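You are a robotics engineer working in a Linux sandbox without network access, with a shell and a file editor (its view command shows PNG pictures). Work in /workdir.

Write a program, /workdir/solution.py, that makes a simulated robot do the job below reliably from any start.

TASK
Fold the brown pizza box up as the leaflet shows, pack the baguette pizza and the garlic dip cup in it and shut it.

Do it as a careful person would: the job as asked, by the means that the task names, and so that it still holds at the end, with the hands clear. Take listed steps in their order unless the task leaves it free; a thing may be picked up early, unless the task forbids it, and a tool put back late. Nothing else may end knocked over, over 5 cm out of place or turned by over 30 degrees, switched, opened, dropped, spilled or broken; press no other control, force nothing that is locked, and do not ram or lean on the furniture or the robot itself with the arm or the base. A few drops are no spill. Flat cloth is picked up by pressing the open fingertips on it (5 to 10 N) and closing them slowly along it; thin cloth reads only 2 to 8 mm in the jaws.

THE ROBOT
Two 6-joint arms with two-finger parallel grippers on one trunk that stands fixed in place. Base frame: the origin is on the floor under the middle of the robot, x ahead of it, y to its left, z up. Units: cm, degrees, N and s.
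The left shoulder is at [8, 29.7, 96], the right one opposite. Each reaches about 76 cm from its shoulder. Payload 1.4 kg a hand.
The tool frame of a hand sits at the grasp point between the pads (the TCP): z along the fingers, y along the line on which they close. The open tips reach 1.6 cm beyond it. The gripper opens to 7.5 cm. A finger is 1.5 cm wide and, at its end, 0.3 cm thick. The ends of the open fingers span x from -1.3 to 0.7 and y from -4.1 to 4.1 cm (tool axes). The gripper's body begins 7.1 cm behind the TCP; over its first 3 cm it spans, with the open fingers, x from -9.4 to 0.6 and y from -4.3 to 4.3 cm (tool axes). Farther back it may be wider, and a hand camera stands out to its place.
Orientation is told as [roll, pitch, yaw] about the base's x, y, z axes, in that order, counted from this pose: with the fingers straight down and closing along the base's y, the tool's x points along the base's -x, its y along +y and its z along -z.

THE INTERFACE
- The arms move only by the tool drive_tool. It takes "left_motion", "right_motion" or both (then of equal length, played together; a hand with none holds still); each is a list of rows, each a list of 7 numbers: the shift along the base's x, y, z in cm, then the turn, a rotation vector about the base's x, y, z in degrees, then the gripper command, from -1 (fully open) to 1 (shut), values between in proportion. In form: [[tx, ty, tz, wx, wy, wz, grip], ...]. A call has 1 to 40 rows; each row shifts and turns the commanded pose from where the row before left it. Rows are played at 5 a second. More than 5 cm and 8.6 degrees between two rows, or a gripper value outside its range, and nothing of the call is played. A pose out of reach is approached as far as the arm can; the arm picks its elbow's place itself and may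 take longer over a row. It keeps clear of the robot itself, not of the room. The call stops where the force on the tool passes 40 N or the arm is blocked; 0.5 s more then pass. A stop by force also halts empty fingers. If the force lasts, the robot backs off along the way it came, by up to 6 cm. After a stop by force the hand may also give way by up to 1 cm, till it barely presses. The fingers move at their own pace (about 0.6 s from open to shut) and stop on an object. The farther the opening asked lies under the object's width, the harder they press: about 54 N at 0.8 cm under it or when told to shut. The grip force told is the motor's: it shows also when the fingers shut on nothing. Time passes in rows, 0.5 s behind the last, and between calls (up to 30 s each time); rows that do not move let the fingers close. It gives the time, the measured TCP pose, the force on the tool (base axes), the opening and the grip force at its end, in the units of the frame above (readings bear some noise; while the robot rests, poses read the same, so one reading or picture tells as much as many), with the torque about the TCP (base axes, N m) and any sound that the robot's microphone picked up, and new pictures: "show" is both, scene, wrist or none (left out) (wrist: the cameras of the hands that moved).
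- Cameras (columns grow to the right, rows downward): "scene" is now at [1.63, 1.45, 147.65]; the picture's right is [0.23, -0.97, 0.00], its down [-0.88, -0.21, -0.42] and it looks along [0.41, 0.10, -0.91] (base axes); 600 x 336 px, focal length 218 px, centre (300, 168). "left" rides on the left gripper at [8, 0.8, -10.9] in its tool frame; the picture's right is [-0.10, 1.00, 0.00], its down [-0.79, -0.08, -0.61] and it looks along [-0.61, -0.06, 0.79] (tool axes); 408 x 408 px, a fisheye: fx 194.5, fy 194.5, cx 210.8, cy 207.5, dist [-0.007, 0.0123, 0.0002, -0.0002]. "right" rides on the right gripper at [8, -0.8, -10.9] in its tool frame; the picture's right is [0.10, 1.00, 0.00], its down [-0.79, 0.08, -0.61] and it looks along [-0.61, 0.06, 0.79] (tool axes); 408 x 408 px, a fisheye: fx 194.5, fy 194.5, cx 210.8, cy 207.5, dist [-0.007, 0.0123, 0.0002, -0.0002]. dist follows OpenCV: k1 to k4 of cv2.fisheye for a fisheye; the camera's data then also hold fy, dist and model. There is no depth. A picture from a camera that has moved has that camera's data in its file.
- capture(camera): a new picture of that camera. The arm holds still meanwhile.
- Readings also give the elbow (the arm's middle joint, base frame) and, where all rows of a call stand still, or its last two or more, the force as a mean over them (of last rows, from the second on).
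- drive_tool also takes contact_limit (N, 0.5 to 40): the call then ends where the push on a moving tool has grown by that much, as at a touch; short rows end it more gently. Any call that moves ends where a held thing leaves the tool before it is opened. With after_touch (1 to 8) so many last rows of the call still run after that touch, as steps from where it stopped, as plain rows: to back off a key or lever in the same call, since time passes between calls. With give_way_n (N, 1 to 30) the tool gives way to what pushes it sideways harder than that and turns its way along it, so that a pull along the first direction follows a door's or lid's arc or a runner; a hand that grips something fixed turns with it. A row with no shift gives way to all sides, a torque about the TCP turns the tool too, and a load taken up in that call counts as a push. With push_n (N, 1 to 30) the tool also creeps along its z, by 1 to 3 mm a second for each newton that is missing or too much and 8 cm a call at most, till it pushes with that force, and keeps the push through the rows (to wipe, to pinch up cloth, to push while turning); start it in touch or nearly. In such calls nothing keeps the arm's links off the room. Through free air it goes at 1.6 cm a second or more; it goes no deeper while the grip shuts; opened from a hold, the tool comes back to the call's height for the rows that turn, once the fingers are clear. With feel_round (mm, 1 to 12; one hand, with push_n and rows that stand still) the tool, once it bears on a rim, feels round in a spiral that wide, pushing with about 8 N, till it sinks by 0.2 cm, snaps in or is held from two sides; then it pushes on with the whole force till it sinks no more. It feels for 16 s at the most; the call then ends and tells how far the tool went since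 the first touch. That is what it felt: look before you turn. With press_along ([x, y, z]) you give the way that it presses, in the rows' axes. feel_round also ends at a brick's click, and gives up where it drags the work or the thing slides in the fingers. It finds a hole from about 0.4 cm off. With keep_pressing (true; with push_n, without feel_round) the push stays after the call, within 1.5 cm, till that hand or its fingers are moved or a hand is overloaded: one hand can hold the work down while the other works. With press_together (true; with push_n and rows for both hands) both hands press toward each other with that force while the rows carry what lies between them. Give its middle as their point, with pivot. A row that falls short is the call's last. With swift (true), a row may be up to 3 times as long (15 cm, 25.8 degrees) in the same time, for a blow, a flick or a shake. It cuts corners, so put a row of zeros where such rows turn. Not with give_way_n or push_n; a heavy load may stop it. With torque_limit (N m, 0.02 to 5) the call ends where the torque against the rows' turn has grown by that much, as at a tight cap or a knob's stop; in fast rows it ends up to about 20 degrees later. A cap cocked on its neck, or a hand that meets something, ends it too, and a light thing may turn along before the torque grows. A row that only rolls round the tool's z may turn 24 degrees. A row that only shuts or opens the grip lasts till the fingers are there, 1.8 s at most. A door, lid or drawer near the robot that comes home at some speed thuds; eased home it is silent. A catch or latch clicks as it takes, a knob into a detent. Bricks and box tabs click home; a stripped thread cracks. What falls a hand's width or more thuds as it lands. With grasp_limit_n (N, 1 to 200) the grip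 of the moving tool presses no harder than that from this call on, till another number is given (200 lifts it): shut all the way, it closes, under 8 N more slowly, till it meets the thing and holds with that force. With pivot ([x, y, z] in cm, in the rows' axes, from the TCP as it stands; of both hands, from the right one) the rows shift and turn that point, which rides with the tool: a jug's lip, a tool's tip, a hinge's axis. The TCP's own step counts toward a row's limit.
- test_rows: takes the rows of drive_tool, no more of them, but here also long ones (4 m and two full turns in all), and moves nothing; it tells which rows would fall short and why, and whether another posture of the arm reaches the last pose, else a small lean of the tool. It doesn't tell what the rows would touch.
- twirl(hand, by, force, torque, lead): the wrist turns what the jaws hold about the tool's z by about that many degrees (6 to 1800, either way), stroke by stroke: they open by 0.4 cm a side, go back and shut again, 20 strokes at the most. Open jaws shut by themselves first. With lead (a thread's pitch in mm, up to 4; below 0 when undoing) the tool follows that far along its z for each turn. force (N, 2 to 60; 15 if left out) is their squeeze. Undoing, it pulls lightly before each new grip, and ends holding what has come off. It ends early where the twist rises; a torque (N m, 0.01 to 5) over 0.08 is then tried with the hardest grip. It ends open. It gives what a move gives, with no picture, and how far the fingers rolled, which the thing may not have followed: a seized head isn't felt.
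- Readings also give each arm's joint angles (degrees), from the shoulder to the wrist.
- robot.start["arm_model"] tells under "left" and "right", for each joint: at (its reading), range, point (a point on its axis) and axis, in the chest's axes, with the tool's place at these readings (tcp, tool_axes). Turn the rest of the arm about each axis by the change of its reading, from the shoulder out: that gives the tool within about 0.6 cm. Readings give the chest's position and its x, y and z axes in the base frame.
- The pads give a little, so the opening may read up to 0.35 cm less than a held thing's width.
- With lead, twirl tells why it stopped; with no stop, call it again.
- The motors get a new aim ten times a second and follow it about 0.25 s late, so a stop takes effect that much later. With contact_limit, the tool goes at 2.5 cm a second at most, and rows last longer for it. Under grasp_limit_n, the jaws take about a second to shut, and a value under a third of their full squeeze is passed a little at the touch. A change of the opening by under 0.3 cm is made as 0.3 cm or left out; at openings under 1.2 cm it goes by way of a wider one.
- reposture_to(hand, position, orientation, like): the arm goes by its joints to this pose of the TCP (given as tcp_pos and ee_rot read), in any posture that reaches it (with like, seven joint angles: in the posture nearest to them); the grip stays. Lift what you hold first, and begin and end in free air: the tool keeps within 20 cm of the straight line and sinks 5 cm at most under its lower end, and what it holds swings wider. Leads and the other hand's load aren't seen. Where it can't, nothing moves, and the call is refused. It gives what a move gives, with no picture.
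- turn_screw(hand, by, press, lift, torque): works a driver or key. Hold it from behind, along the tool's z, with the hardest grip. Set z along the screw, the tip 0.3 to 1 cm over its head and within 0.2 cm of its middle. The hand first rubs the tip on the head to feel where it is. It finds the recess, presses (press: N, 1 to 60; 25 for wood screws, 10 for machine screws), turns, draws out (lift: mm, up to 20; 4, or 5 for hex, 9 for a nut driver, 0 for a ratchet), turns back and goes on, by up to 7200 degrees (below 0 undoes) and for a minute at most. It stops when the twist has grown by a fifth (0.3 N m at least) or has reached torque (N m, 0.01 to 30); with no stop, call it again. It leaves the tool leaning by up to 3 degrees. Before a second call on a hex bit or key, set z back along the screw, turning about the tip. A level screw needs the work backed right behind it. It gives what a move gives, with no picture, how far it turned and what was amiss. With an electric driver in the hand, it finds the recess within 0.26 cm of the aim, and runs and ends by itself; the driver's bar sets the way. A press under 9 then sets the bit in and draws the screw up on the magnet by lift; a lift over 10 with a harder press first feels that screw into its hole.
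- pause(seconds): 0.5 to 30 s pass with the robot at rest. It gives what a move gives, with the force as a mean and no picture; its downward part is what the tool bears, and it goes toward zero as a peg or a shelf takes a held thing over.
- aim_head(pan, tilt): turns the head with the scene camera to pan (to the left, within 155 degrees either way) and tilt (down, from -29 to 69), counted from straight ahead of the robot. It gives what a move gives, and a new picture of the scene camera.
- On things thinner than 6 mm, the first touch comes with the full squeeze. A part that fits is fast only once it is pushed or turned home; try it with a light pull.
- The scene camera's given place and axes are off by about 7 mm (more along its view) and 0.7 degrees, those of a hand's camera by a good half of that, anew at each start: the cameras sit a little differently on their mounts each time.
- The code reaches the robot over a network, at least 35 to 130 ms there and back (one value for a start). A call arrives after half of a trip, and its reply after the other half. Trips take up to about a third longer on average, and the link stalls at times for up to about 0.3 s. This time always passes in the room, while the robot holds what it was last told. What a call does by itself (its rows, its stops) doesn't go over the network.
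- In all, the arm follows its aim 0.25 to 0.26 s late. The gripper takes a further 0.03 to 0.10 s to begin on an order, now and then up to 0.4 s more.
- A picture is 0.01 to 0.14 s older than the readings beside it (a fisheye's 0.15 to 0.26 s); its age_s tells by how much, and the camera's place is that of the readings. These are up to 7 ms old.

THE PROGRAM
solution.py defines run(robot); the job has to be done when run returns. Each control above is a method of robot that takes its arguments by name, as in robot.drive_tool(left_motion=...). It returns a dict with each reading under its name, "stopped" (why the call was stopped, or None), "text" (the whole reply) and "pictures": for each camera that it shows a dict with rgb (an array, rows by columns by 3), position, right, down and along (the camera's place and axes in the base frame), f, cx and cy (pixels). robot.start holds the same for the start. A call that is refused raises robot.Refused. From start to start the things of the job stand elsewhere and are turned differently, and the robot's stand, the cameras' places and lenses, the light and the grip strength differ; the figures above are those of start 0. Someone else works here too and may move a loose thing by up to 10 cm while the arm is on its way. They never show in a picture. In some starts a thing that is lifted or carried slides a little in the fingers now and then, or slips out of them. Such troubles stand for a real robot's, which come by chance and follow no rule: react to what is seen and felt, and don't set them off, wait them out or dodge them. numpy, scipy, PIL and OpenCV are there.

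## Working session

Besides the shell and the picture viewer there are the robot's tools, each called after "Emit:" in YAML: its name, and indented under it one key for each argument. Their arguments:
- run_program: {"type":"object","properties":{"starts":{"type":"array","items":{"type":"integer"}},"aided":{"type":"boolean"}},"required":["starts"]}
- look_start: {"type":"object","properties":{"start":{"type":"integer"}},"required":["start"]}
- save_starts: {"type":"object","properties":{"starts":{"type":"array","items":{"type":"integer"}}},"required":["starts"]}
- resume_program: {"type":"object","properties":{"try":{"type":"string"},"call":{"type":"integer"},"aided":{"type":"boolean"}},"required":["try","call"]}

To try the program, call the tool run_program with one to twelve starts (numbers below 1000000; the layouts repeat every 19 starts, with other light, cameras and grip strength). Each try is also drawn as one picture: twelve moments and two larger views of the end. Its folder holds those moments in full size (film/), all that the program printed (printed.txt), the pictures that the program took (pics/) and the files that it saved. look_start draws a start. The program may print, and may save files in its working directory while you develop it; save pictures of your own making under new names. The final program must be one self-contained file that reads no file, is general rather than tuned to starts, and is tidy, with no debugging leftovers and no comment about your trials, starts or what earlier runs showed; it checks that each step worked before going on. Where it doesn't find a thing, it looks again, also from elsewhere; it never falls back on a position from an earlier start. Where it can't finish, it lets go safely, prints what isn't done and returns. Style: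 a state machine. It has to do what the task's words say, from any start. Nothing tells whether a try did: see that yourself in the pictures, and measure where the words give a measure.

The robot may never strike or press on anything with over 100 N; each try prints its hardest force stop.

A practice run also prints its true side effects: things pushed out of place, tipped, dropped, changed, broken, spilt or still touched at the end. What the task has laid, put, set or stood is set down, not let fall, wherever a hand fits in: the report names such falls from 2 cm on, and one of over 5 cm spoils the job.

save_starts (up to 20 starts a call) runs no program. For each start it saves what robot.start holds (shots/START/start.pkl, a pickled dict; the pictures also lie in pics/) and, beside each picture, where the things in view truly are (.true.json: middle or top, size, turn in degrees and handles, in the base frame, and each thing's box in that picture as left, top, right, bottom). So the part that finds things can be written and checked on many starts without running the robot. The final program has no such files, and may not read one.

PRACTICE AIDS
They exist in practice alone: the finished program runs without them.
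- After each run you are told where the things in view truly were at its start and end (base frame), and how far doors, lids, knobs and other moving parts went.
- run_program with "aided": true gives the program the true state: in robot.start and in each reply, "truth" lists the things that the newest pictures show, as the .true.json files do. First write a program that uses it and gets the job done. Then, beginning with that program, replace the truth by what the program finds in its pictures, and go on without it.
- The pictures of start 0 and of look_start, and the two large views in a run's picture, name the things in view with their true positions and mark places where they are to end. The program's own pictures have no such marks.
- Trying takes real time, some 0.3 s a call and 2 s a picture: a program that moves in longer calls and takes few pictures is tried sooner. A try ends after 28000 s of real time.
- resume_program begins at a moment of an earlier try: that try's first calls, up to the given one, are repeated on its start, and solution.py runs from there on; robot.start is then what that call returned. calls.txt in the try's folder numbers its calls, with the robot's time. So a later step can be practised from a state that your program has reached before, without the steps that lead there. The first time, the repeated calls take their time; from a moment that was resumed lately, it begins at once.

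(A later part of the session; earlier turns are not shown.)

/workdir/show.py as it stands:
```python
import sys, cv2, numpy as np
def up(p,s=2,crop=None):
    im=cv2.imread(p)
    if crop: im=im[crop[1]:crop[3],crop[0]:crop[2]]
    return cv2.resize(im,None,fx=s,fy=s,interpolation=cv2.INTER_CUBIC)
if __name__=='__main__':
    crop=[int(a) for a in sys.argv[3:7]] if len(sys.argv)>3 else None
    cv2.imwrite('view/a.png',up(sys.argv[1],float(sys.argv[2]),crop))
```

```bash
cd /workdir && mkdir -p src old && mv e*.py fit0.py ba.py show.py old/ 2>/dev/null
cat > src/a_head.py <<'E'
"""Folds the pizza box, packs the baguette and the dip cup, and shuts the lid.

Lengths are in cm, angles in degrees, forces in N. A pose is a 4x4 matrix.
The box's frame: u across the box, v from the front wall to the lid, z up from the table.
"""
from collections import namedtuple

import cv2
import numpy as np
from scipy.ndimage import map_coordinates
from scipy.optimize import least_squares
from scipy.spatial.transform import Rotation

HANDS = ('left', 'right')
X, Y, Z = np.eye(3)


def turn(axis, degrees):
    axis = np.asarray(axis, float)
    x, y, z = axis / np.linalg.norm(axis)
    K = np.array([[0, -z, y], [z, 0, -x], [-y, x, 0]])
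    return np.eye(3) + sin(degrees) * K + (1 - cos(degrees)) * K @ K


def sin(degrees):
    return np.sin(np.radians(degrees))


def cos(degrees):
    return np.cos(np.radians(degrees))


def atan(y, x):
    return np.degrees(np.arctan2(y, x))


def unit(v):
    return v / (np.linalg.norm(v, axis=-1, keepdims=True) + 1e-12)


def cross(a, b):
    return np.array([a[1] * b[2] - a[2] * b[1], a[2] * b[0] - a[0] * b[2], a[0] * b[1] - a[1] * b[0]])


def frame(R, p):
    T = np.eye(4)
    T[:3, :3], T[:3, 3] = R, p
    return T


def inverse(T):
    return frame(T[:3, :3].T, -T[:3, :3].T @ T[:3, 3])


def place(T, points):
    return np.asarray(points, float) @ T[:3, :3].T + T[:3, 3]


def nudge(x):
    """The small move of a rotation vector x[:3] and a shift x[3:]."""
    return frame(Rotation.from_rotvec(x[:3], degrees=True).as_matrix(), x[3:6])


def step_between(A, B):
    """Shift and rotation vector, in the outer axes, that lead from pose A to pose B."""
    return np.r_[B[:3, 3] - A[:3, 3], Rotation.from_matrix(B[:3, :3] @ A[:3, :3].T).as_rotvec(degrees=True)]

E
cat > src/b_arm.py <<'E'

# ---------------------------------------------------------------- the arms

SHOULDER = {'left': np.array([6., 30., 96.]), 'right': np.array([6., -30., 96.])}
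UPPER, FORE, FORE_BEND, WRIST, HAND_LEN, HAND_OFF = 26.4, 25.22, 13.76, 7.4, 16.62, 4.41
JOINT_STIFFNESS = np.radians([80., 80, 80, 10, 10, 10])  # N m per degree
TIP, OPEN = 1.6, 7.5
FINGERS_DOWN = np.diag([-1., 1, -1])
Links = namedtuple('Links', 'tool axes points')


def joints_of(hand, T):
    """The six joint angles for a tool pose, and the least margin to a limit (below 0: out of reach)."""
    R = T[:3, :3]
    W = T[:3, 3] - R @ [HAND_OFF, 0, HAND_LEN] - SHOULDER[hand]
    q1 = atan(W[1], W[0])
    out, side = np.array([cos(q1), sin(q1), 0]), np.array([-sin(q1), cos(q1), 0])
    across = R[:, 2] @ side
    d = unit(R[:, 2] - across * side)
    k = cross(d, side)
    J = W - WRIST * d - 2 * out
    span = np.hypot(J @ out, J[2])
    bend = np.degrees(np.arccos(np.clip((span ** 2 - UPPER ** 2 - FORE ** 2) / (2 * UPPER * FORE), -1, 1)))
    q2 = atan(J @ out, J[2]) - atan(FORE * sin(bend), UPPER + FORE * cos(bend))
    q3 = bend + FORE_BEND
    q4 = 180 - atan(d @ out, -d[2]) - q2 - q3
    q5 = np.degrees(np.arcsin(np.clip(across, -1, 1)))
    q6 = atan(R[:, 1] @ k, -R[:, 0] @ k)
    margin = min(6 * (UPPER + FORE - span), 88 - abs(q4), 88 - abs(q5), 118 - abs(q6), 175 - q3)
    return np.array([q1, q2, q3, q4, q5, q6]), margin


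def links_of(hand, q):
    """The tool pose and the joints' axes at these joint angles."""
    out, side = np.array([cos(q[0]), sin(q[0]), 0]), np.array([-sin(q[0]), cos(q[0]), 0])
    fore, pitch = q[1] + q[2] - FORE_BEND, 180 - q[1] - q[2] - q[3]
    S = SHOULDER[hand] + 2 * out
    E = S + UPPER * (sin(q[1]) * out + cos(q[1]) * Z)
    J = E + FORE * (sin(fore) * out + cos(fore) * Z)
    d = sin(pitch) * out - cos(pitch) * Z
    W, k = J + WRIST * d, cross(d, side)
    z = cos(q[4]) * d + sin(q[4]) * side
    x = -cos(q[5]) * k + sin(q[5]) * cross(k, z)
    tool = frame(np.array([x, cross(z, x), z]).T, W + HAND_OFF * x + HAND_LEN * z)
    return Links(tool, np.array([Z, side, side, side, k, z]), np.array([SHOULDER[hand], S, E, J, W, W]))


def torques(links, force, at):
    return (np.cross(at - links.points, force) * links.axes).sum(1) / 100


def weight_torques(links):
    _, S, E, J, W, _ = links.points
    total = np.zeros(6)
    for weight, at, carried_by in ((10, place(links.tool, [-3.5, 0, -12]), 6), (4, W, 4),
                                   (10, (E + 2 * J) / 3, 3), (15, (S + 2 * E) / 3, 2)):
        total[:carried_by] += torques(links, -weight * Z, at)[:carried_by]
    return total


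class Arm:
    """Relates where the tool is read to where it truly is.

    The errors are six joint offsets, the mount's tilt (2) and shift (3), the give of the
    elbow and of the wrist under load, and the turn (3) and shift (3) of the camera on its mount.
    """
    USUAL = np.r_[np.zeros(11), .2, .45, np.zeros(6)]
    SPREAD = np.r_[1, 1.5, 1.5, 3, 1.5, 2, 1, 1, 1.2, .6, .4, .15, .25, .35, .35, .35, .25, .25, .35]

    def __init__(self, hand):
        self.hand = hand
        self.errors = self.USUAL.copy()

    def _mount(self, errors):
        S = SHOULDER[self.hand]
        return frame(np.eye(3), S) @ nudge(np.r_[errors[6:8], 0, errors[8:11]]) @ frame(np.eye(3), -S)

    @staticmethod
    def _give(errors):
        return np.array([0, 0, errors[11], errors[12], errors[12], errors[12]])

    def true_pose(self, read, load=0., errors=None):
        errors = self.errors if errors is None else errors
        q = joints_of(self.hand, read)[0]
        links = links_of(self.hand, q)
        bent = links_of(self.hand, q + errors[:6] + self._give(errors) * (weight_torques(links) + load)).tool
        return self._mount(errors) @ bent @ inverse(links.tool) @ read

    def command(self, T, force=None, at=None):
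        """Joint angles to ask for so that the tool is truly at T and exerts `force` at the point `at`."""
        back = inverse(self._mount(self.errors))
        q, margin = joints_of(self.hand, back @ T)
        links, give = links_of(self.hand, q), self._give(self.errors)
        q = q - self.errors[:6] - give * weight_torques(links)
        if force is not None:
            q = q + torques(links, force, place(back, at)) * (1 / JOINT_STIFFNESS + give)
        return q, margin


def hand_balls(width):
    """Spheres (x, y, z, radius) in the tool's frame that cover the gripper and its camera."""
    balls = [(x, y, -7.8, 1.3) for x in (-8.2, -5.7, -3.1, -.5) for y in (-3.2, -1.1, 1.1, 3.2)]
    balls += [(-4.4, 0, z, 3.2) for z in (-10.5, -13, -15.5)]
    balls += [(x, 0, -12, .9) for x in (0, 1.5, 3, 4.5, 6)] + [(8.6, 0, -11.8, 2.2)]
    finger = ((-.7, 1.1, -5.8, 1.4), (-3, 1.1, -5.8, 1.4), (-5.3, 1.1, -5.8, 1.4), (-7.8, 1.1, -6.2, 1.5),
              (-.4, .8, -3.4, 1), (-2.2, .8, -3.4, 1), (-4, .7, -3.6, .9), (-.2, .5, -1.6, .7),
              (-1.4, .5, -1.6, .7), (-2.5, .5, -1.9, .6), (0, .3, -.2, .5), (-1.2, .3, -.2, .5))
    balls += [(x, s * (width / 2 + y), z, r) for s in (-1, 1) for x, y, z, r in finger]
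    return np.array(balls)


def arm_balls(hand, q, width):
    """Spheres over the hand and wrist, and spheres over the upper arm and forearm."""
    links = links_of(hand, q)
    _, S, E, J, W, _ = links.points
    side, k = links.axes[1], links.axes[4]
    balls = hand_balls(width)
    wrist = [[*(J + 1.5 * side), 4], [*(J - 1.5 * side), 4], [*(W + 3.5 * k), 3.8], [*(W + 8 * k), 4.2], [*W, 3.6]]
    knee = E + 6 * (sin(q[1] + q[2] - 90) * cross(side, Z) + cos(q[1] + q[2] - 90) * Z)
    t = np.linspace(0, 1, 6)[:, None]
    return (np.vstack([np.c_[place(links.tool, balls[:, :3]), balls[:, 3]], wrist]),
            np.vstack([np.c_[S + t * (E - S), 4.5 + 1.5 * t], np.c_[knee + t * (J - knee), 5.2 - 1.4 * t]]))


def gap(A, B):
    return (np.linalg.norm(A[:, None, :3] - B[None, :, :3], axis=-1) - A[:, None, 3] - B[None, :, 3]).min()


Goal = namedtuple('Goal', 'pose width force at', defaults=(None, None, None))


class Body:
    """Drives the two arms to true poses and keeps the newest readings."""

    def __init__(self, robot):
        self.robot, self.reading = robot, robot.start
        self.arms = {hand: Arm(hand) for hand in HANDS}
        self.aim = {hand: self.read_pose(hand) for hand in HANDS}
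        self.opening = {hand: min(self.width(hand), OPEN) for hand in HANDS}

    def read_pose(self, hand):
        R = Rotation.from_euler('xyz', self.reading[hand + '_ee_rot'], degrees=True).as_matrix()
        return frame(R @ FINGERS_DOWN, self.reading[hand + '_tcp_pos'])

    def pose(self, hand):
        read = self.read_pose(hand)
        load = (joints_of(hand, read)[0] - joints_of(hand, self.aim[hand])[0]) * JOINT_STIFFNESS
        return self.arms[hand].true_pose(read, load)

    def width(self, hand):
        return self.reading[hand + '_gripper_width']

    def squeeze(self, hand):
        return self.reading[hand + '_grasp_force']

    def force(self, hand):
        return np.array(self.reading[hand + '_force'])

    def _row(self, hand, step):
        return [*map(float, step), float(np.clip(1 - 2 * self.opening[hand] / OPEN, -1, 1))]

    def _rows(self, hand, goals, speed, spin):
        rows = []
        for goal in goals:
            target = self.aim[hand]
            if goal.pose is not None:
                target = links_of(hand, self.arms[hand].command(goal.pose, goal.force, goal.at)[0]).tool
            step = step_between(self.aim[hand], target)
            n = int(max(np.linalg.norm(step[:3]) / speed, np.linalg.norm(step[3:]) / spin)) + 1
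            self.aim[hand] = target
            if goal.width is not None:
                self.opening[hand] = goal.width
            rows += [self._row(hand, step / n)] * n
        return rows

    def play(self, rows, wait=0, look=False, **options):
        """Plays rows for one or both hands; tells whether all were played."""
        n = max(map(len, rows.values())) + wait
        rows = {hand: r + [self._row(hand, np.zeros(6))] * (n - len(r)) for hand, r in rows.items()}
        for first in range(0, n, 40):
            motions = {hand + '_motion': r[first:first + 40] for hand, r in rows.items()}
            if look and first + 40 >= n:
                options['show'] = 'wrist'
            self.reading = self.robot.drive_tool(**motions, **options)
            short = [h for h in rows if self.reading['stopped'] or h + ' hand out of reach' in self.reading['text']]
            for hand in short:
                self.aim[hand] = self.read_pose(hand)
            if short:
                return False
        return True

    def move(self, hand, *goals, speed=2., spin=7., **options):
        return self.play({hand: self._rows(hand, goals, speed, spin)}, **options)

E
cat > devkit.py <<'E'

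# ---- dev only
import pickle, os
f2=lambda a,n=2: ' '.join(f'{x:.{n}f}' for x in np.ravel(a))
SHORT={'left side':'side-','right side':'side+','left front ear':'fear-','right front ear':'fear+','left back ear':'bear-','right back ear':'bear+','front wall':'front','wall top':'top','inner wall':'inner','back wall':'back','lid':'lid','left lid wing':'wing-','right lid wing':'wing+','lid flap':'flap'}
class Spy:
    """wraps the robot: counts calls, keeps truth, prints oddities"""
    def __init__(s,robot,n=0):
        s.r=robot; s.n=n; s.Refused=robot.Refused; s.start=robot.start; s.ang={}; s.T={}; s.take(robot.start)
    def take(s,r):
        t=r.get('truth') or []
        if isinstance(t,dict): t=t['things']
        for a in t:
            n=a['name'].replace('brown pizza box ',''); s.T[n]=a
            if n in SHORT: s.ang[SHORT[n]]=a['now']
    def box(s):
        b=s.T['brown pizza box']; return frame(turn(Z,b['yaw']),[*b['centre'][:2],74])
    def __getattr__(s,k):
        f=getattr(s.r,k)
        def g(**a):
            r=f(**a); s.n+=1; s.take(r)
            for l in r.get('text','').split('\n'):
                if k!='capture' and not l.startswith(('t:','left_','right_','chest','head','left joints','right joints','stops so')): print(f'  #{s.n} !',l[:140])
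            return r
        return g
    def state(s):
        b=s.T['brown pizza box']; return f"#{s.n} "+' '.join(f'{k}{v:.0f}' if k[-1] in '+-' and 0 else f'{k}={v:.0f}' for k,v in s.ang.items() if abs(v)>1.5)+f" box {f2(b['centre'],1)} {b['yaw']:.0f}"
def save(tag,spy,**objs):
    keep={k:{a:b for a,b in vars(o).items() if a not in('robot','reading','body')} for k,o in objs.items()}
    pickle.dump((spy.n,spy.ang,spy.T,keep),open(f'state_{tag}.pkl','wb')); print('SAVED',tag,'at call',spy.n)
def restore(run,tag,spy,**objs):
    spy.n,spy.ang,spy.T,keep=pickle.load(open(f'/workdir/runs/{run}/state_{tag}.pkl','rb')); spy.take(spy.start)
    for k,o in objs.items(): vars(o).update(keep[k])
E
cat > mk.sh <<'E'
#!/bin/bash
cat src/*.py devkit.py $@ > solution.py
E
cat > cal4.py <<'E'
import glob
exec(''.join(open(f).read() for f in sorted(glob.glob('src/*.py'))+['devkit.py']))
res=pickle.load(open('cal.pkl','rb')); out={}
for key,L in res.items():
    h=key[1]; L=[l for l in L if np.linalg.norm(l['T'][:3,3]-l['C'][:3,3])<3 and l['n']>100]; A=Arm(h)
    def f(x):
        r=[]
        for l in L:
            Hm=l['T']@inverse(inverse(l['H'])@l['C']@nudge(x[13:19]))
            r+=[*(step_between(A.true_pose(l['H'],0,x),Hm)/[.1,.1,.1,.3,.3,.3])]
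        return np.r_[r,(x-A.USUAL)/A.SPREAD]
    s=least_squares(f,A.USUAL); print(key,f2(s.fun[:6*len(L)].reshape(-1,6).std(0)),'|',f2(s.x,1)); out[key]=s.x; A.errors=s.x
    H=L[0]['H']; print(f2(step_between(H,links_of(h,joints_of(h,H)[0]).tool)),'|',f2(step_between(H,links_of(h,A.command(A.true_pose(H))[0]).tool)))
pickle.dump(out,open('errors.pkl','wb'))
E
python3 cal4.py
```

```text
('025_start9', 'left') 0.60 0.91 0.63 0.57 1.02 0.56 | -0.4 1.5 -1.0 4.4 0.2 -1.8 0.1 -1.4 1.9 0.3 -0.1 0.2 0.6 -0.3 -0.1 -0.4 0.4 0.2 -0.1
-0.00 0.00 -0.00 0.00 -0.00 0.00 | -0.04 0.02 -0.00 0.05 0.10 -0.01
('025_start9', 'right') 1.10 0.61 0.43 0.64 0.82 0.43 | -0.6 -0.4 -1.0 2.4 0.2 1.9 -0.8 0.2 0.7 0.5 0.1 0.2 0.4 -0.2 -0.4 -0.2 -0.1 0.1 0.1
0.00 0.00 -0.00 -0.00 0.00 -0.00 | -0.01 -0.01 -0.01 -0.02 0.02 0.00
('025_start14', 'left') 1.13 1.11 0.73 0.67 1.38 0.93 | 0.2 1.5 -1.4 3.6 -1.0 0.7 0.2 -1.1 1.4 0.4 -0.1 0.2 0.4 -0.1 -0.2 -0.1 -0.1 0.1 0.7
0.00 0.00 -0.00 -0.00 -0.00 -0.00 | -0.04 0.01 -0.01 0.02 0.09 -0.00
('025_start14', 'right') 1.14 0.86 0.91 0.69 0.99 0.65 | 0.3 0.7 -1.0 0.4 -0.8 -1.5 -0.6 -0.8 -0.0 0.3 0.3 0.2 0.3 0.2 0.1 0.2 -0.2 0.1 -0.3
-0.00 -0.00 -0.00 -0.00 0.00 0.00 | -0.01 -0.01 -0.00 -0.01 0.01 0.00
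```

```bash
cd /workdir && cat > x1.py <<'E'
SHUT=0.
def straddle(C, s, roll, tip, tilt, w, width=None, push=(0, 0), share=0.):
    """tip: inner fingertip (x, z) in the crease's frame"""
    R = C[:3, :3] @ turn(Y, -tilt) @ turn(X, roll) @ np.array([s * Y, s * X, -Z]).T
    at = place(C, [tip[0], 0, tip[1]])
    T = frame(R, at - R @ [0, -s * w / 2, TIP])
    return Goal(T, w if width is None else width, C[:3, :3] @ [-push[0], 0, -push[1]], at + R @ [0, s * w * share, 0])
def run(robot):
    spy=Spy(robot); b=Body(spy)
    E=pickle.load(open('/workdir/errors.pkl','rb'))
    for h in HANDS: b.arms[h].errors=E['025_start9',h]
    h='left'; s=-1; roll=0
    b.move('right',Goal(frame(FINGERS_DOWN,[25,-40,95]),0),speed=4)
    def crease(): return spy.box()@frame(turn(Z,180),[-9.05,0,0])
    def tip(C,tag=''):
        T=inverse(C)@b.pose(h); q=place(T,[0,-s*b.width(h)/2,TIP]); t=atan(T[0,2],-T[2,2])
        print(f'  {tag} tip {f2(q)} t {t:.1f} w {b.width(h):.2f} g {b.squeeze(h):.0f} F {f2(-b.force(h)@C[:3,:3],0)}',spy.state()); return q[[0,2]],t
    for stroke in range(5):
        C=crease(); th=spy.ang['side-']; first=th<6
        a=.7 if first else min(3.6,6.9-4.3*cos(th)); w=6.1 if first else 7.5; t0=-3 if first else 0
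        print('STROKE',stroke,th,a)
        S=lambda *x,**k: straddle(C,s,roll,*x,**k)
        b.move(h,S((-a,5.5),t0,w),S((-a,1.5),t0,w),wait=2,speed=3); tip(C)
        b.move(h,S((-a,.3),t0,w),S((-a,.3),t0,w,push=(0,18),share=.5 if first else .1),speed=.5); q,t=tip(C)
        w1=a+4.3*cos(th)
        b.move(h,S(q,t0,w1,SHUT,(2,22),.3 if first else 0),wait=4,grasp_limit_n=16,look=True); q,t=tip(C)
        for t in ((3,10,17,24,30) if first else (6,14,22,30,35,35,35)):
            w=b.width(h)
            b.move(h,S(q,t,w,SHUT,(5,27),-.15),speed=1.2,spin=3,wait=1,look=True); q,_=tip(C,f'T{t}')
        b.move(h,S(q,t,7.5,None,(0,8)),speed=1.5,grasp_limit_n=200,wait=1)
        b.move(h,S((q[0],5.5),t-10,7.5),speed=2,wait=1,look=True); tip(C,'FREE')
        if spy.ang['side-']>75: break
    save('a',spy,body=b)
E
./mk.sh x1.py
```

```text
(no output)
```

Emit:
run_program:
  starts: [9]
  aided: true

```text
start 9: the program crashed; ended at 87 s after 47 calls; force stops 4, the hardest at 60 N; side effects: pizza box is still touched; picture: runs/026_start9/film.png
truly, at the start (base frame, cm): brown pizza box middle [43.5, 11.6, 74.1], turned -3.0 degrees; baguette pizza middle [38.4, -13.2, 75.3], turned -17.0 degrees; brown pizza box inside top [43.5, 11.7, 74.3], turned -3.0 degrees; garlic dip cup middle [60.5, -10.7, 75.4], turned 27.0 degrees; brown pizza box left front ear middle [31.8, 0.2, 74.1], turned to -0.0 degrees (shut 90.0, open 0.0); brown pizza box inner wall middle [42.8, -5.1, 74.1], turned to 0.0 degrees (shut 90.0, open 0.0); brown pizza box wall top middle [42.9, -2.6, 74.1], turned to 0.0 degrees (shut 90.0, open 0.0); brown pizza box left side middle [32.3, 12.1, 74.1], turned to 0.0 degrees (shut 90.0, open 0.0); brown pizza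 box front wall middle [43.0, -0.1, 74.1], turned to -0.0 degrees (shut 90.0, open 0.0); brown pizza box left back ear middle [32.9, 23.7, 74.1], turned to 0.0 degrees (shut 90.0, open 0.0); brown pizza box back wall middle [44.1, 23.3, 74.1], turned to -0.0 degrees (shut 90.0, open 0.0); brown pizza box left lid wing middle [34.4, 35.2, 74.1], turned to 0.0 degrees (shut 90.0, open 0.0); brown pizza box right front ear middle [54.2, -0.9, 74.1], turned to -0.0 degrees (shut 90.0, open 0.0); brown pizza box lid middle [44.6, 34.5, 74.1], turned to 0.0 degrees (shut 90.0, open 0.0); brown pizza box right side middle [54.7, 11.0, 74.1], turned to 0.0 degrees (shut 90.0, open 0.0); brown pizza box right back ear middle [55.3, 22.7, 74.1], turned to 0.0 degrees (shut 90.0, open 0.0)
truly, at the end (base frame, cm): brown pizza box middle [56.1, 9.3, 74.1], turned -3.0 degrees; baguette pizza middle [38.4, -13.2, 75.3], turned -17.0 degrees; brown pizza box inside top [56.1, 9.5, 74.3], turned -3.0 degrees; garlic dip cup middle [61.5, -13.0, 75.4], turned 8.0 degrees; brown pizza box left side middle [46.7, 9.9, 76.3], turned to 80.1 degrees (shut 90.0, open 0.0); brown pizza box left front ear middle [45.8, -2.0, 76.2], turned to -3.8 degrees (shut 90.0, open 0.0); brown pizza box left back ear middle [47.2, 21.5, 76.2], turned to -3.8 degrees (shut 90.0, open 0.0); brown pizza box front wall middle [55.4, -2.4, 74.2], turned to 0.1 degrees (shut 90.0, open 0.0); brown pizza box back wall middle [56.8, 21.0, 74.1], turned to 0.0 degrees (shut 90.0, open 0.0); brown pizza box wall top middle [55.3, -4.9, 74.2], turned to 0.2 degrees (shut 90.0, open 0.0); brown pizza box inner wall middle [55.1, -7.3, 74.2], turned to 0.0 degrees (shut 90.0, open 0.0); brown pizza box right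 side middle [67.3, 8.7, 74.2], turned to 0.4 degrees (shut 90.0, open 0.0); brown pizza box right front ear middle [66.6, -3.2, 74.2], turned to 0.7 degrees (shut 90.0, open 0.0); brown pizza box right back ear middle [67.9, 20.3, 74.2], turned to 0.2 degrees (shut 90.0, open 0.0); brown pizza box left lid wing middle [47.2, 33.1, 74.2], turned to 0.0 degrees (shut 90.0, open 0.0); brown pizza box lid middle [57.4, 32.2, 74.1], turned to -0.0 degrees (shut 90.0, open 0.0)
truly, parts that move: brown pizza box left front ear turns from 90 (shut) to 0 (open) degrees: -0 at the start, -17.2 to -0 on the way, -3.8 at the end; brown pizza box inner wall turns from 90 (shut) to 0 (open) degrees: 0 at the start, 0 to 0.1 on the way, 0 at the end; brown pizza box wall top turns from 90 (shut) to 0 (open) degrees: 0 at the start, 0 to 0.2 on the way, 0.2 at the end; brown pizza box left side turns from 90 (shut) to 0 (open) degrees: 0 at the start, 0 to 144.3 on the way, 80.1 at the end; brown pizza box front wall turns from 90 (shut) to 0 (open) degrees: -0 at the start, -0 to 1.1 on the way, 0.1 at the end; brown pizza box left back ear turns from 90 (shut) to 0 (open) degrees: 0 at the start, -17.2 to 0 on the way, -3.8 at the end; brown pizza box back wall turns from 90 (shut) to 0 (open) degrees: -0 at the start, -2.4 to 0.1 on the way, 0 at the end; brown pizza box left lid wing turns from 90 (shut) to 0 (open) degrees: 0 at the start, 0 to 0 on the way, 0 at the end
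 44.4 11.5 74.2 -3
   tip -6.37 1.03 0.06 t -0.4 w 5.54 g 16 F -8 -2 -30 #38 side-=92 box 44.9 11.5 74.1 -2
  #39 ! stopped in row 2 (left hand): the force on the tool passed its limit at 40 N (the readings are from after the stop); the commanded pose is n
  T6 tip -5.54 0.59 0.39 t 1.2 w 5.26 g 0 F -1 0 -2 #39 side-=76 box 45.7 11.5 74.2 -2
  T14 tip -5.93 0.74 0.10 t 11.9 w 3.48 g 9 F -4 -2 -28 #40 side-=130 box 46.2 11.4 74.1 -1
  T22 tip -5.30 0.44 0.22 t 22.4 w 2.53 g 8 F -7 -0 -28 #41 fear-=-10 side-=140 bear-=-10 box 46.2 11.4 74.1 -1
  T30 tip -5.07 0.37 0.53 t 30.1 w 1.69 g 9 F -3 0 -29 #42 fear-=-17 side-=144 bear-=-17 box 46.2 11.4 74.1 -1
  #43 ! stopped in row 3 (left hand): the force on the tool passed its limit at 60 N (the readings are from after the stop); the commanded pose is n
  T35 tip -5.49 0.80 0.85 t 30.2 w 1.61 g 0 F 1 -1 -1 #43 fear-=-4 side-=112 bear-=-4 box 47.7 11.4 74.2 2
  #44 ! stopped in row 12 (left hand): the force on the tool passed its limit at 42 N (the readings are from after the stop); the commanded pose is 
  T35 tip -8.94 1.22 0.65 t 23.5 w 0.26 g 16 F -1 0 -3 #44 fear-=-4 side-=114 bear-=-4 box 51.8 10.2 74.1 -2
  #45 ! stopped in row 11 (left hand): the force on the tool passed its limit at 46 N (the readings are from after the stop); the commanded pose is 
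  T35 tip -15.11 2.58 0.88 t 12.7 w 0.26 g 17 F 1 -0 0 #45 fear-=-4 side-=103 bear-=-4 box 57.2 8.4 74.2 -3
  #46 ! left hand out of reach, approached as far as the arm can: row 4 (row 4: joint 4 at its end (1 is at the shoulder); short by 1.1 cm and 4.0 d
  #47 ! left hand out of reach, approached as far as the arm can: row 2 (row 2: joint 4 at its end (1 is at the shoulder); short by 1.7 cm and 4.0 d
  FREE tip -16.39 1.55 0.70 t 17.4 w 7.50 g 0 F 1 -1 -4 #47 fear-=-4 side-=80 bear-=-4 box 56.1 9.3 74.1 -3
Traceback (most recent call last):
  File "solution.py", line 327, in run
    save('a',spy,body=b)
    ~~~~^^^^^^^^^^^^^^^^
  File "solution.py", line 291, in save
    pickle.dump((spy.n,spy.ang,spy.T,keep),open(f'state_{tag}.pkl','wb')); print('SAVED',tag,'at call',spy.n)
    ~~~~~~~~~~~^^^^^^^^^^^^^^^^^^^^^^^^^^^^^^^^^^^^^^^^^^^^^^^^^^^^^^^^^^
_pickle.PicklingError: Can't pickle <class '<run_path>.Arm'>: import of module '<run_path>' failed
```

```bash
cd /workdir && ls runs | tail -3 && cut -c1-140 runs/026_start9/printed.txt | head -60
```

```text
025_start14
025_start9
026_start9
STROKE 0 0.0 0.7
   tip -0.78 0.10 1.66 t -3.1 w 6.09 g 0 F 1 1 -1 #2  box 43.5 11.6 74.1 -3
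   tip -0.74 0.16 0.32 t -2.9 w 6.07 g 0 F 1 -1 -18 #3  box 43.5 11.6 74.1 -3
   tip -0.54 -0.01 0.24 t -3.5 w 4.64 g 14 F -3 1 -20 #4  box 43.4 11.5 74.1 -3
  T3 tip -0.35 -0.34 0.15 t 1.7 w 4.62 g 13 F -5 1 -25 #5 side-=6 box 43.4 11.5 74.1 -3
  T10 tip -0.31 -0.44 0.16 t 8.9 w 4.60 g 14 F -7 0 -27 #6 side-=13 box 43.4 11.5 74.1 -3
  T17 tip -0.13 -0.56 0.20 t 16.4 w 4.55 g 12 F -7 1 -27 #7 side-=21 box 43.4 11.5 74.1 -3
  T24 tip -0.04 -0.49 0.30 t 20.9 w 1.65 g 0 F -2 1 -24 #8 side-=7 box 43.4 11.5 74.1 -3
  T30 tip -0.05 -0.67 0.40 t 27.8 w 0.00 g 10 F -6 2 -25 #9 side-=7 box 43.4 11.5 74.1 -3
  FREE tip 0.22 -0.11 5.10 t 20.5 w 7.50 g 0 F 1 -0 0 #11 side-=7 box 43.5 11.5 74.1 -3
STROKE 1 7.4 2.6358140017527116
   tip -2.70 0.16 1.78 t -0.2 w 7.50 g 0 F 1 0 -1 #12 side-=7 box 43.5 11.5 74.1 -3
   tip -2.72 0.25 0.31 t -0.6 w 7.48 g 0 F -1 -1 -16 #13 side-=7 box 43.5 11.5 74.1 -3
   tip -2.66 0.14 0.25 t -0.5 w 6.64 g 14 F -3 -1 -21 #14 side-=9 box 43.4 11.5 74.1 -3
  T6 tip -2.59 -0.11 0.26 t 5.8 w 6.51 g 15 F -5 -1 -25 #15 side-=21 box 43.4 11.5 74.1 -3
  T14 tip -2.40 -0.28 0.21 t 14.0 w 6.34 g 15 F -6 0 -25 #16 side-=34 box 43.4 11.5 74.1 -3
  T22 tip -1.95 -0.40 0.28 t 22.2 w 5.83 g 10 F -7 1 -27 #17 side-=45 box 43.5 11.5 74.1 -3
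  T30 tip -1.12 -0.49 0.47 t 31.1 w 4.95 g 8 F -3 -3 -25 #18 side-=52 box 43.5 11.5 74.1 -3
  T35 tip 0.04 -0.56 0.56 t 36.6 w 3.92 g 14 F -9 2 -25 #19 side-=47 box 43.9 11.5 74.1 -3
  T35 tip 0.06 -0.51 0.56 t 35.2 w 3.92 g 14 F -5 1 -25 #20 side-=46 box 43.9 11.5 74.1 -3
  T35 tip 0.08 -0.50 0.53 t 35.0 w 3.92 g 14 F -5 1 -26 #21 side-=46 box 43.9 11.5 74.1 -3
  FREE tip 0.45 -0.23 5.27 t 25.8 w 7.50 g 0 F 1 -1 0 #23 side-=24 box 43.9 11.5 74.1 -3
STROKE 2 24.3 2.9809659104675856
   tip -2.88 0.10 1.72 t 0.2 w 7.50 g 0 F -0 0 -1 #24 side-=24 box 43.9 11.5 74.1 -3
   tip -3.10 0.37 0.29 t -0.4 w 7.48 g 0 F -1 -1 -18 #25 side-=24 box 43.9 11.5 74.1 -3
   tip -3.01 0.27 0.26 t -0.1 w 6.62 g 14 F -2 -1 -21 #26 side-=25 box 43.8 11.5 74.1 -3
  T6 tip -2.76 -0.01 0.14 t 6.0 w 6.42 g 13 F -5 -0 -26 #27 side-=36 box 43.8 11.5 74.1 -3
  T14 tip -2.68 -0.13 0.20 t 13.7 w 6.12 g 13 F -4 1 -26 #28 side-=49 box 43.8 11.5 74.1 -3
  T22 tip -2.27 -0.22 0.35 t 22.4 w 5.37 g 8 F -5 0 -21 #29 side-=64 box 43.9 11.5 74.1 -3
  T30 tip -1.64 -0.29 0.39 t 29.2 w 3.19 g 0 F -5 1 -24 #30 side-=96 box 43.9 11.5 74.1 -3
  T35 tip -0.75 -0.41 0.69 t 34.2 w 0.66 g 11 F -9 2 -24 #31 side-=130 box 43.9 11.5 74.1 -3
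  #32 ! stopped in row 2 (left hand): the arm was blocked; the commanded pose is now the measured one
  T35 tip 0.52 -0.46 1.69 t 37.4 w 0.26 g 17 F 0 -0 -1 #32 side-=125 back=-2 box 42.8 12.1 74.9 -2
  #33 ! stopped in row 13 (left hand): the arm was blocked; the commanded pose is now the measured one
  T35 tip 0.62 -0.63 1.51 t 34.5 w 0.26 g 17 F 1 -0 0 #33 side-=122 back=-2 fear+=2 box 42.8 12.2 74.8 -3
  FREE tip -1.70 0.72 4.07 t 20.1 w 7.50 g 0 F 1 -1 0 #35 side-=68 box 44.4 11.5 74.2 -3
STROKE 3 67.7 3.6
   tip -6.44 1.13 0.86 t -6.1 w 7.48 g 0 F -1 -1 -6 #36 side-=68 box 44.4 11.5 74.2 -3
   tip -6.50 1.52 0.62 t -5.9 w 7.46 g 0 F 1 0 -28 #37 side-=68 box 44.4 11.5 74.2 -3
   tip -6.37 1.03 0.06 t -0.4 w 5.54 g 16 F -8 -2 -30 #38 side-=92 box 44.9 11.5 74.1 -2
  #39 ! stopped in row 2 (left hand): the force on the tool passed its limit at 40 N (the readings are from after the stop); the commanded p
  T6 tip -5.54 0.59 0.39 t 1.2 w 5.26 g 0 F -1 0 -2 #39 side-=76 box 45.7 11.5 74.2 -2
  T14 tip -5.93 0.74 0.10 t 11.9 w 3.48 g 9 F -4 -2 -28 #40 side-=130 box 46.2 11.4 74.1 -1
  T22 tip -5.30 0.44 0.22 t 22.4 w 2.53 g 8 F -7 -0 -28 #41 fear-=-10 side-=140 bear-=-10 box 46.2 11.4 74.1 -1
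  T30 tip -5.07 0.37 0.53 t 30.1 w 1.69 g 9 F -3 0 -29 #42 fear-=-17 side-=144 bear-=-17 box 46.2 11.4 74.1 -1
  #43 ! stopped in row 3 (left hand): the force on the tool passed its limit at 60 N (the readings are from after the stop); the commanded p
  T35 tip -5.49 0.80 0.85 t 30.2 w 1.61 g 0 F 1 -1 -1 #43 fear-=-4 side-=112 bear-=-4 box 47.7 11.4 74.2 2
  #44 ! stopped in row 12 (left hand): the force on the tool passed its limit at 42 N (the readings are from after the stop); the commanded 
  T35 tip -8.94 1.22 0.65 t 23.5 w 0.26 g 16 F -1 0 -3 #44 fear-=-4 side-=114 bear-=-4 box 51.8 10.2 74.1 -2
  #45 ! stopped in row 11 (left hand): the force on the tool passed its limit at 46 N (the readings are from after the stop); the commanded 
  T35 tip -15.11 2.58 0.88 t 12.7 w 0.26 g 17 F 1 -0 0 #45 fear-=-4 side-=103 bear-=-4 box 57.2 8.4 74.2 -3
  #46 ! left hand out of reach, approached as far as the arm can: row 4 (row 4: joint 4 at its end (1 is at the shoulder); short by 1.1 cm a
  #47 ! left hand out of reach, approached as far as the arm can: row 2 (row 2: joint 4 at its end (1 is at the shoulder); short by 1.7 cm a
  FREE tip -16.39 1.55 0.70 t 17.4 w 7.50 g 0 F 1 -1 -4 #47 fear-=-4 side-=80 bear-=-4 box 56.1 9.3 74.1 -3
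Traceback (most recent call last):
  File "solution.py", line 327, in run
```

```bash
cd /workdir
sed -n 30,37p runs/026_start9/calls.txt | cut -c1-420; python3 - <<'E'
import pickle
for r in pickle.load(open('/workdir/runs/021_start9/log.pkl','rb'))[3:4]: print(r['text'])
E
```

```text
30 55.3 s drive_tool
31 56.9 s drive_tool
32 58.5 s drive_tool
33 61.8 s drive_tool
34 63.0 s drive_tool
35 64.6 s drive_tool
36 66.7 s drive_tool
37 69.9 s drive_tool
t: 12.8
left_tcp_pos: [32.66, 20.11, 76.32]
left_ee_rot: [6.8, -15.4, -94.2]
left_force: [-0.4, 1.0, 1.5]
left_ft_torque: [0.02, 0.0, 0.0]
left_gripper_width: 7.19
left_grasp_force: 0.0
left_joint angles: [21.2, 18.2, 0.0, 139.5, 11.0, 77.4, -70.8]
left_elbow: [15.6, 26.3, 121.1]
right_tcp_pos: [30.01, 5.28, 79.1]
right_ee_rot: [-48.8, -23.3, 110.5]
right_force: [-1.1, -1.5, 3.2]
right_ft_torque: [-0.09, 0.15, 0.06]
right_gripper_width: 7.48
right_grasp_force: 0.1
right_joint angles: [68.0, 32.3, 0.0, 134.8, -36.3, 112.2, -42.1]
right_elbow: [12.08, -15.11, 118.29]
left joints allow a turn about the tool's z of: [40.0, -200.0]
right joints allow a turn about the tool's z of: [70.0, -20.0]
chest position: [-0.0, -0.0, 96.0]
chest axes: [[1.0, 0.0, 0.0001], [0.0, 1.0, 0.0], [-0.0001, 0.0, 1.0]]
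head pan, tilt: [14.7, 62.7]
stops so far: 1, the hardest at 45 N
stopped in row 11 (left hand): the force on the tool passed its limit at 45 N (the readings are from after the stop); the commanded pose is now the measured one
```

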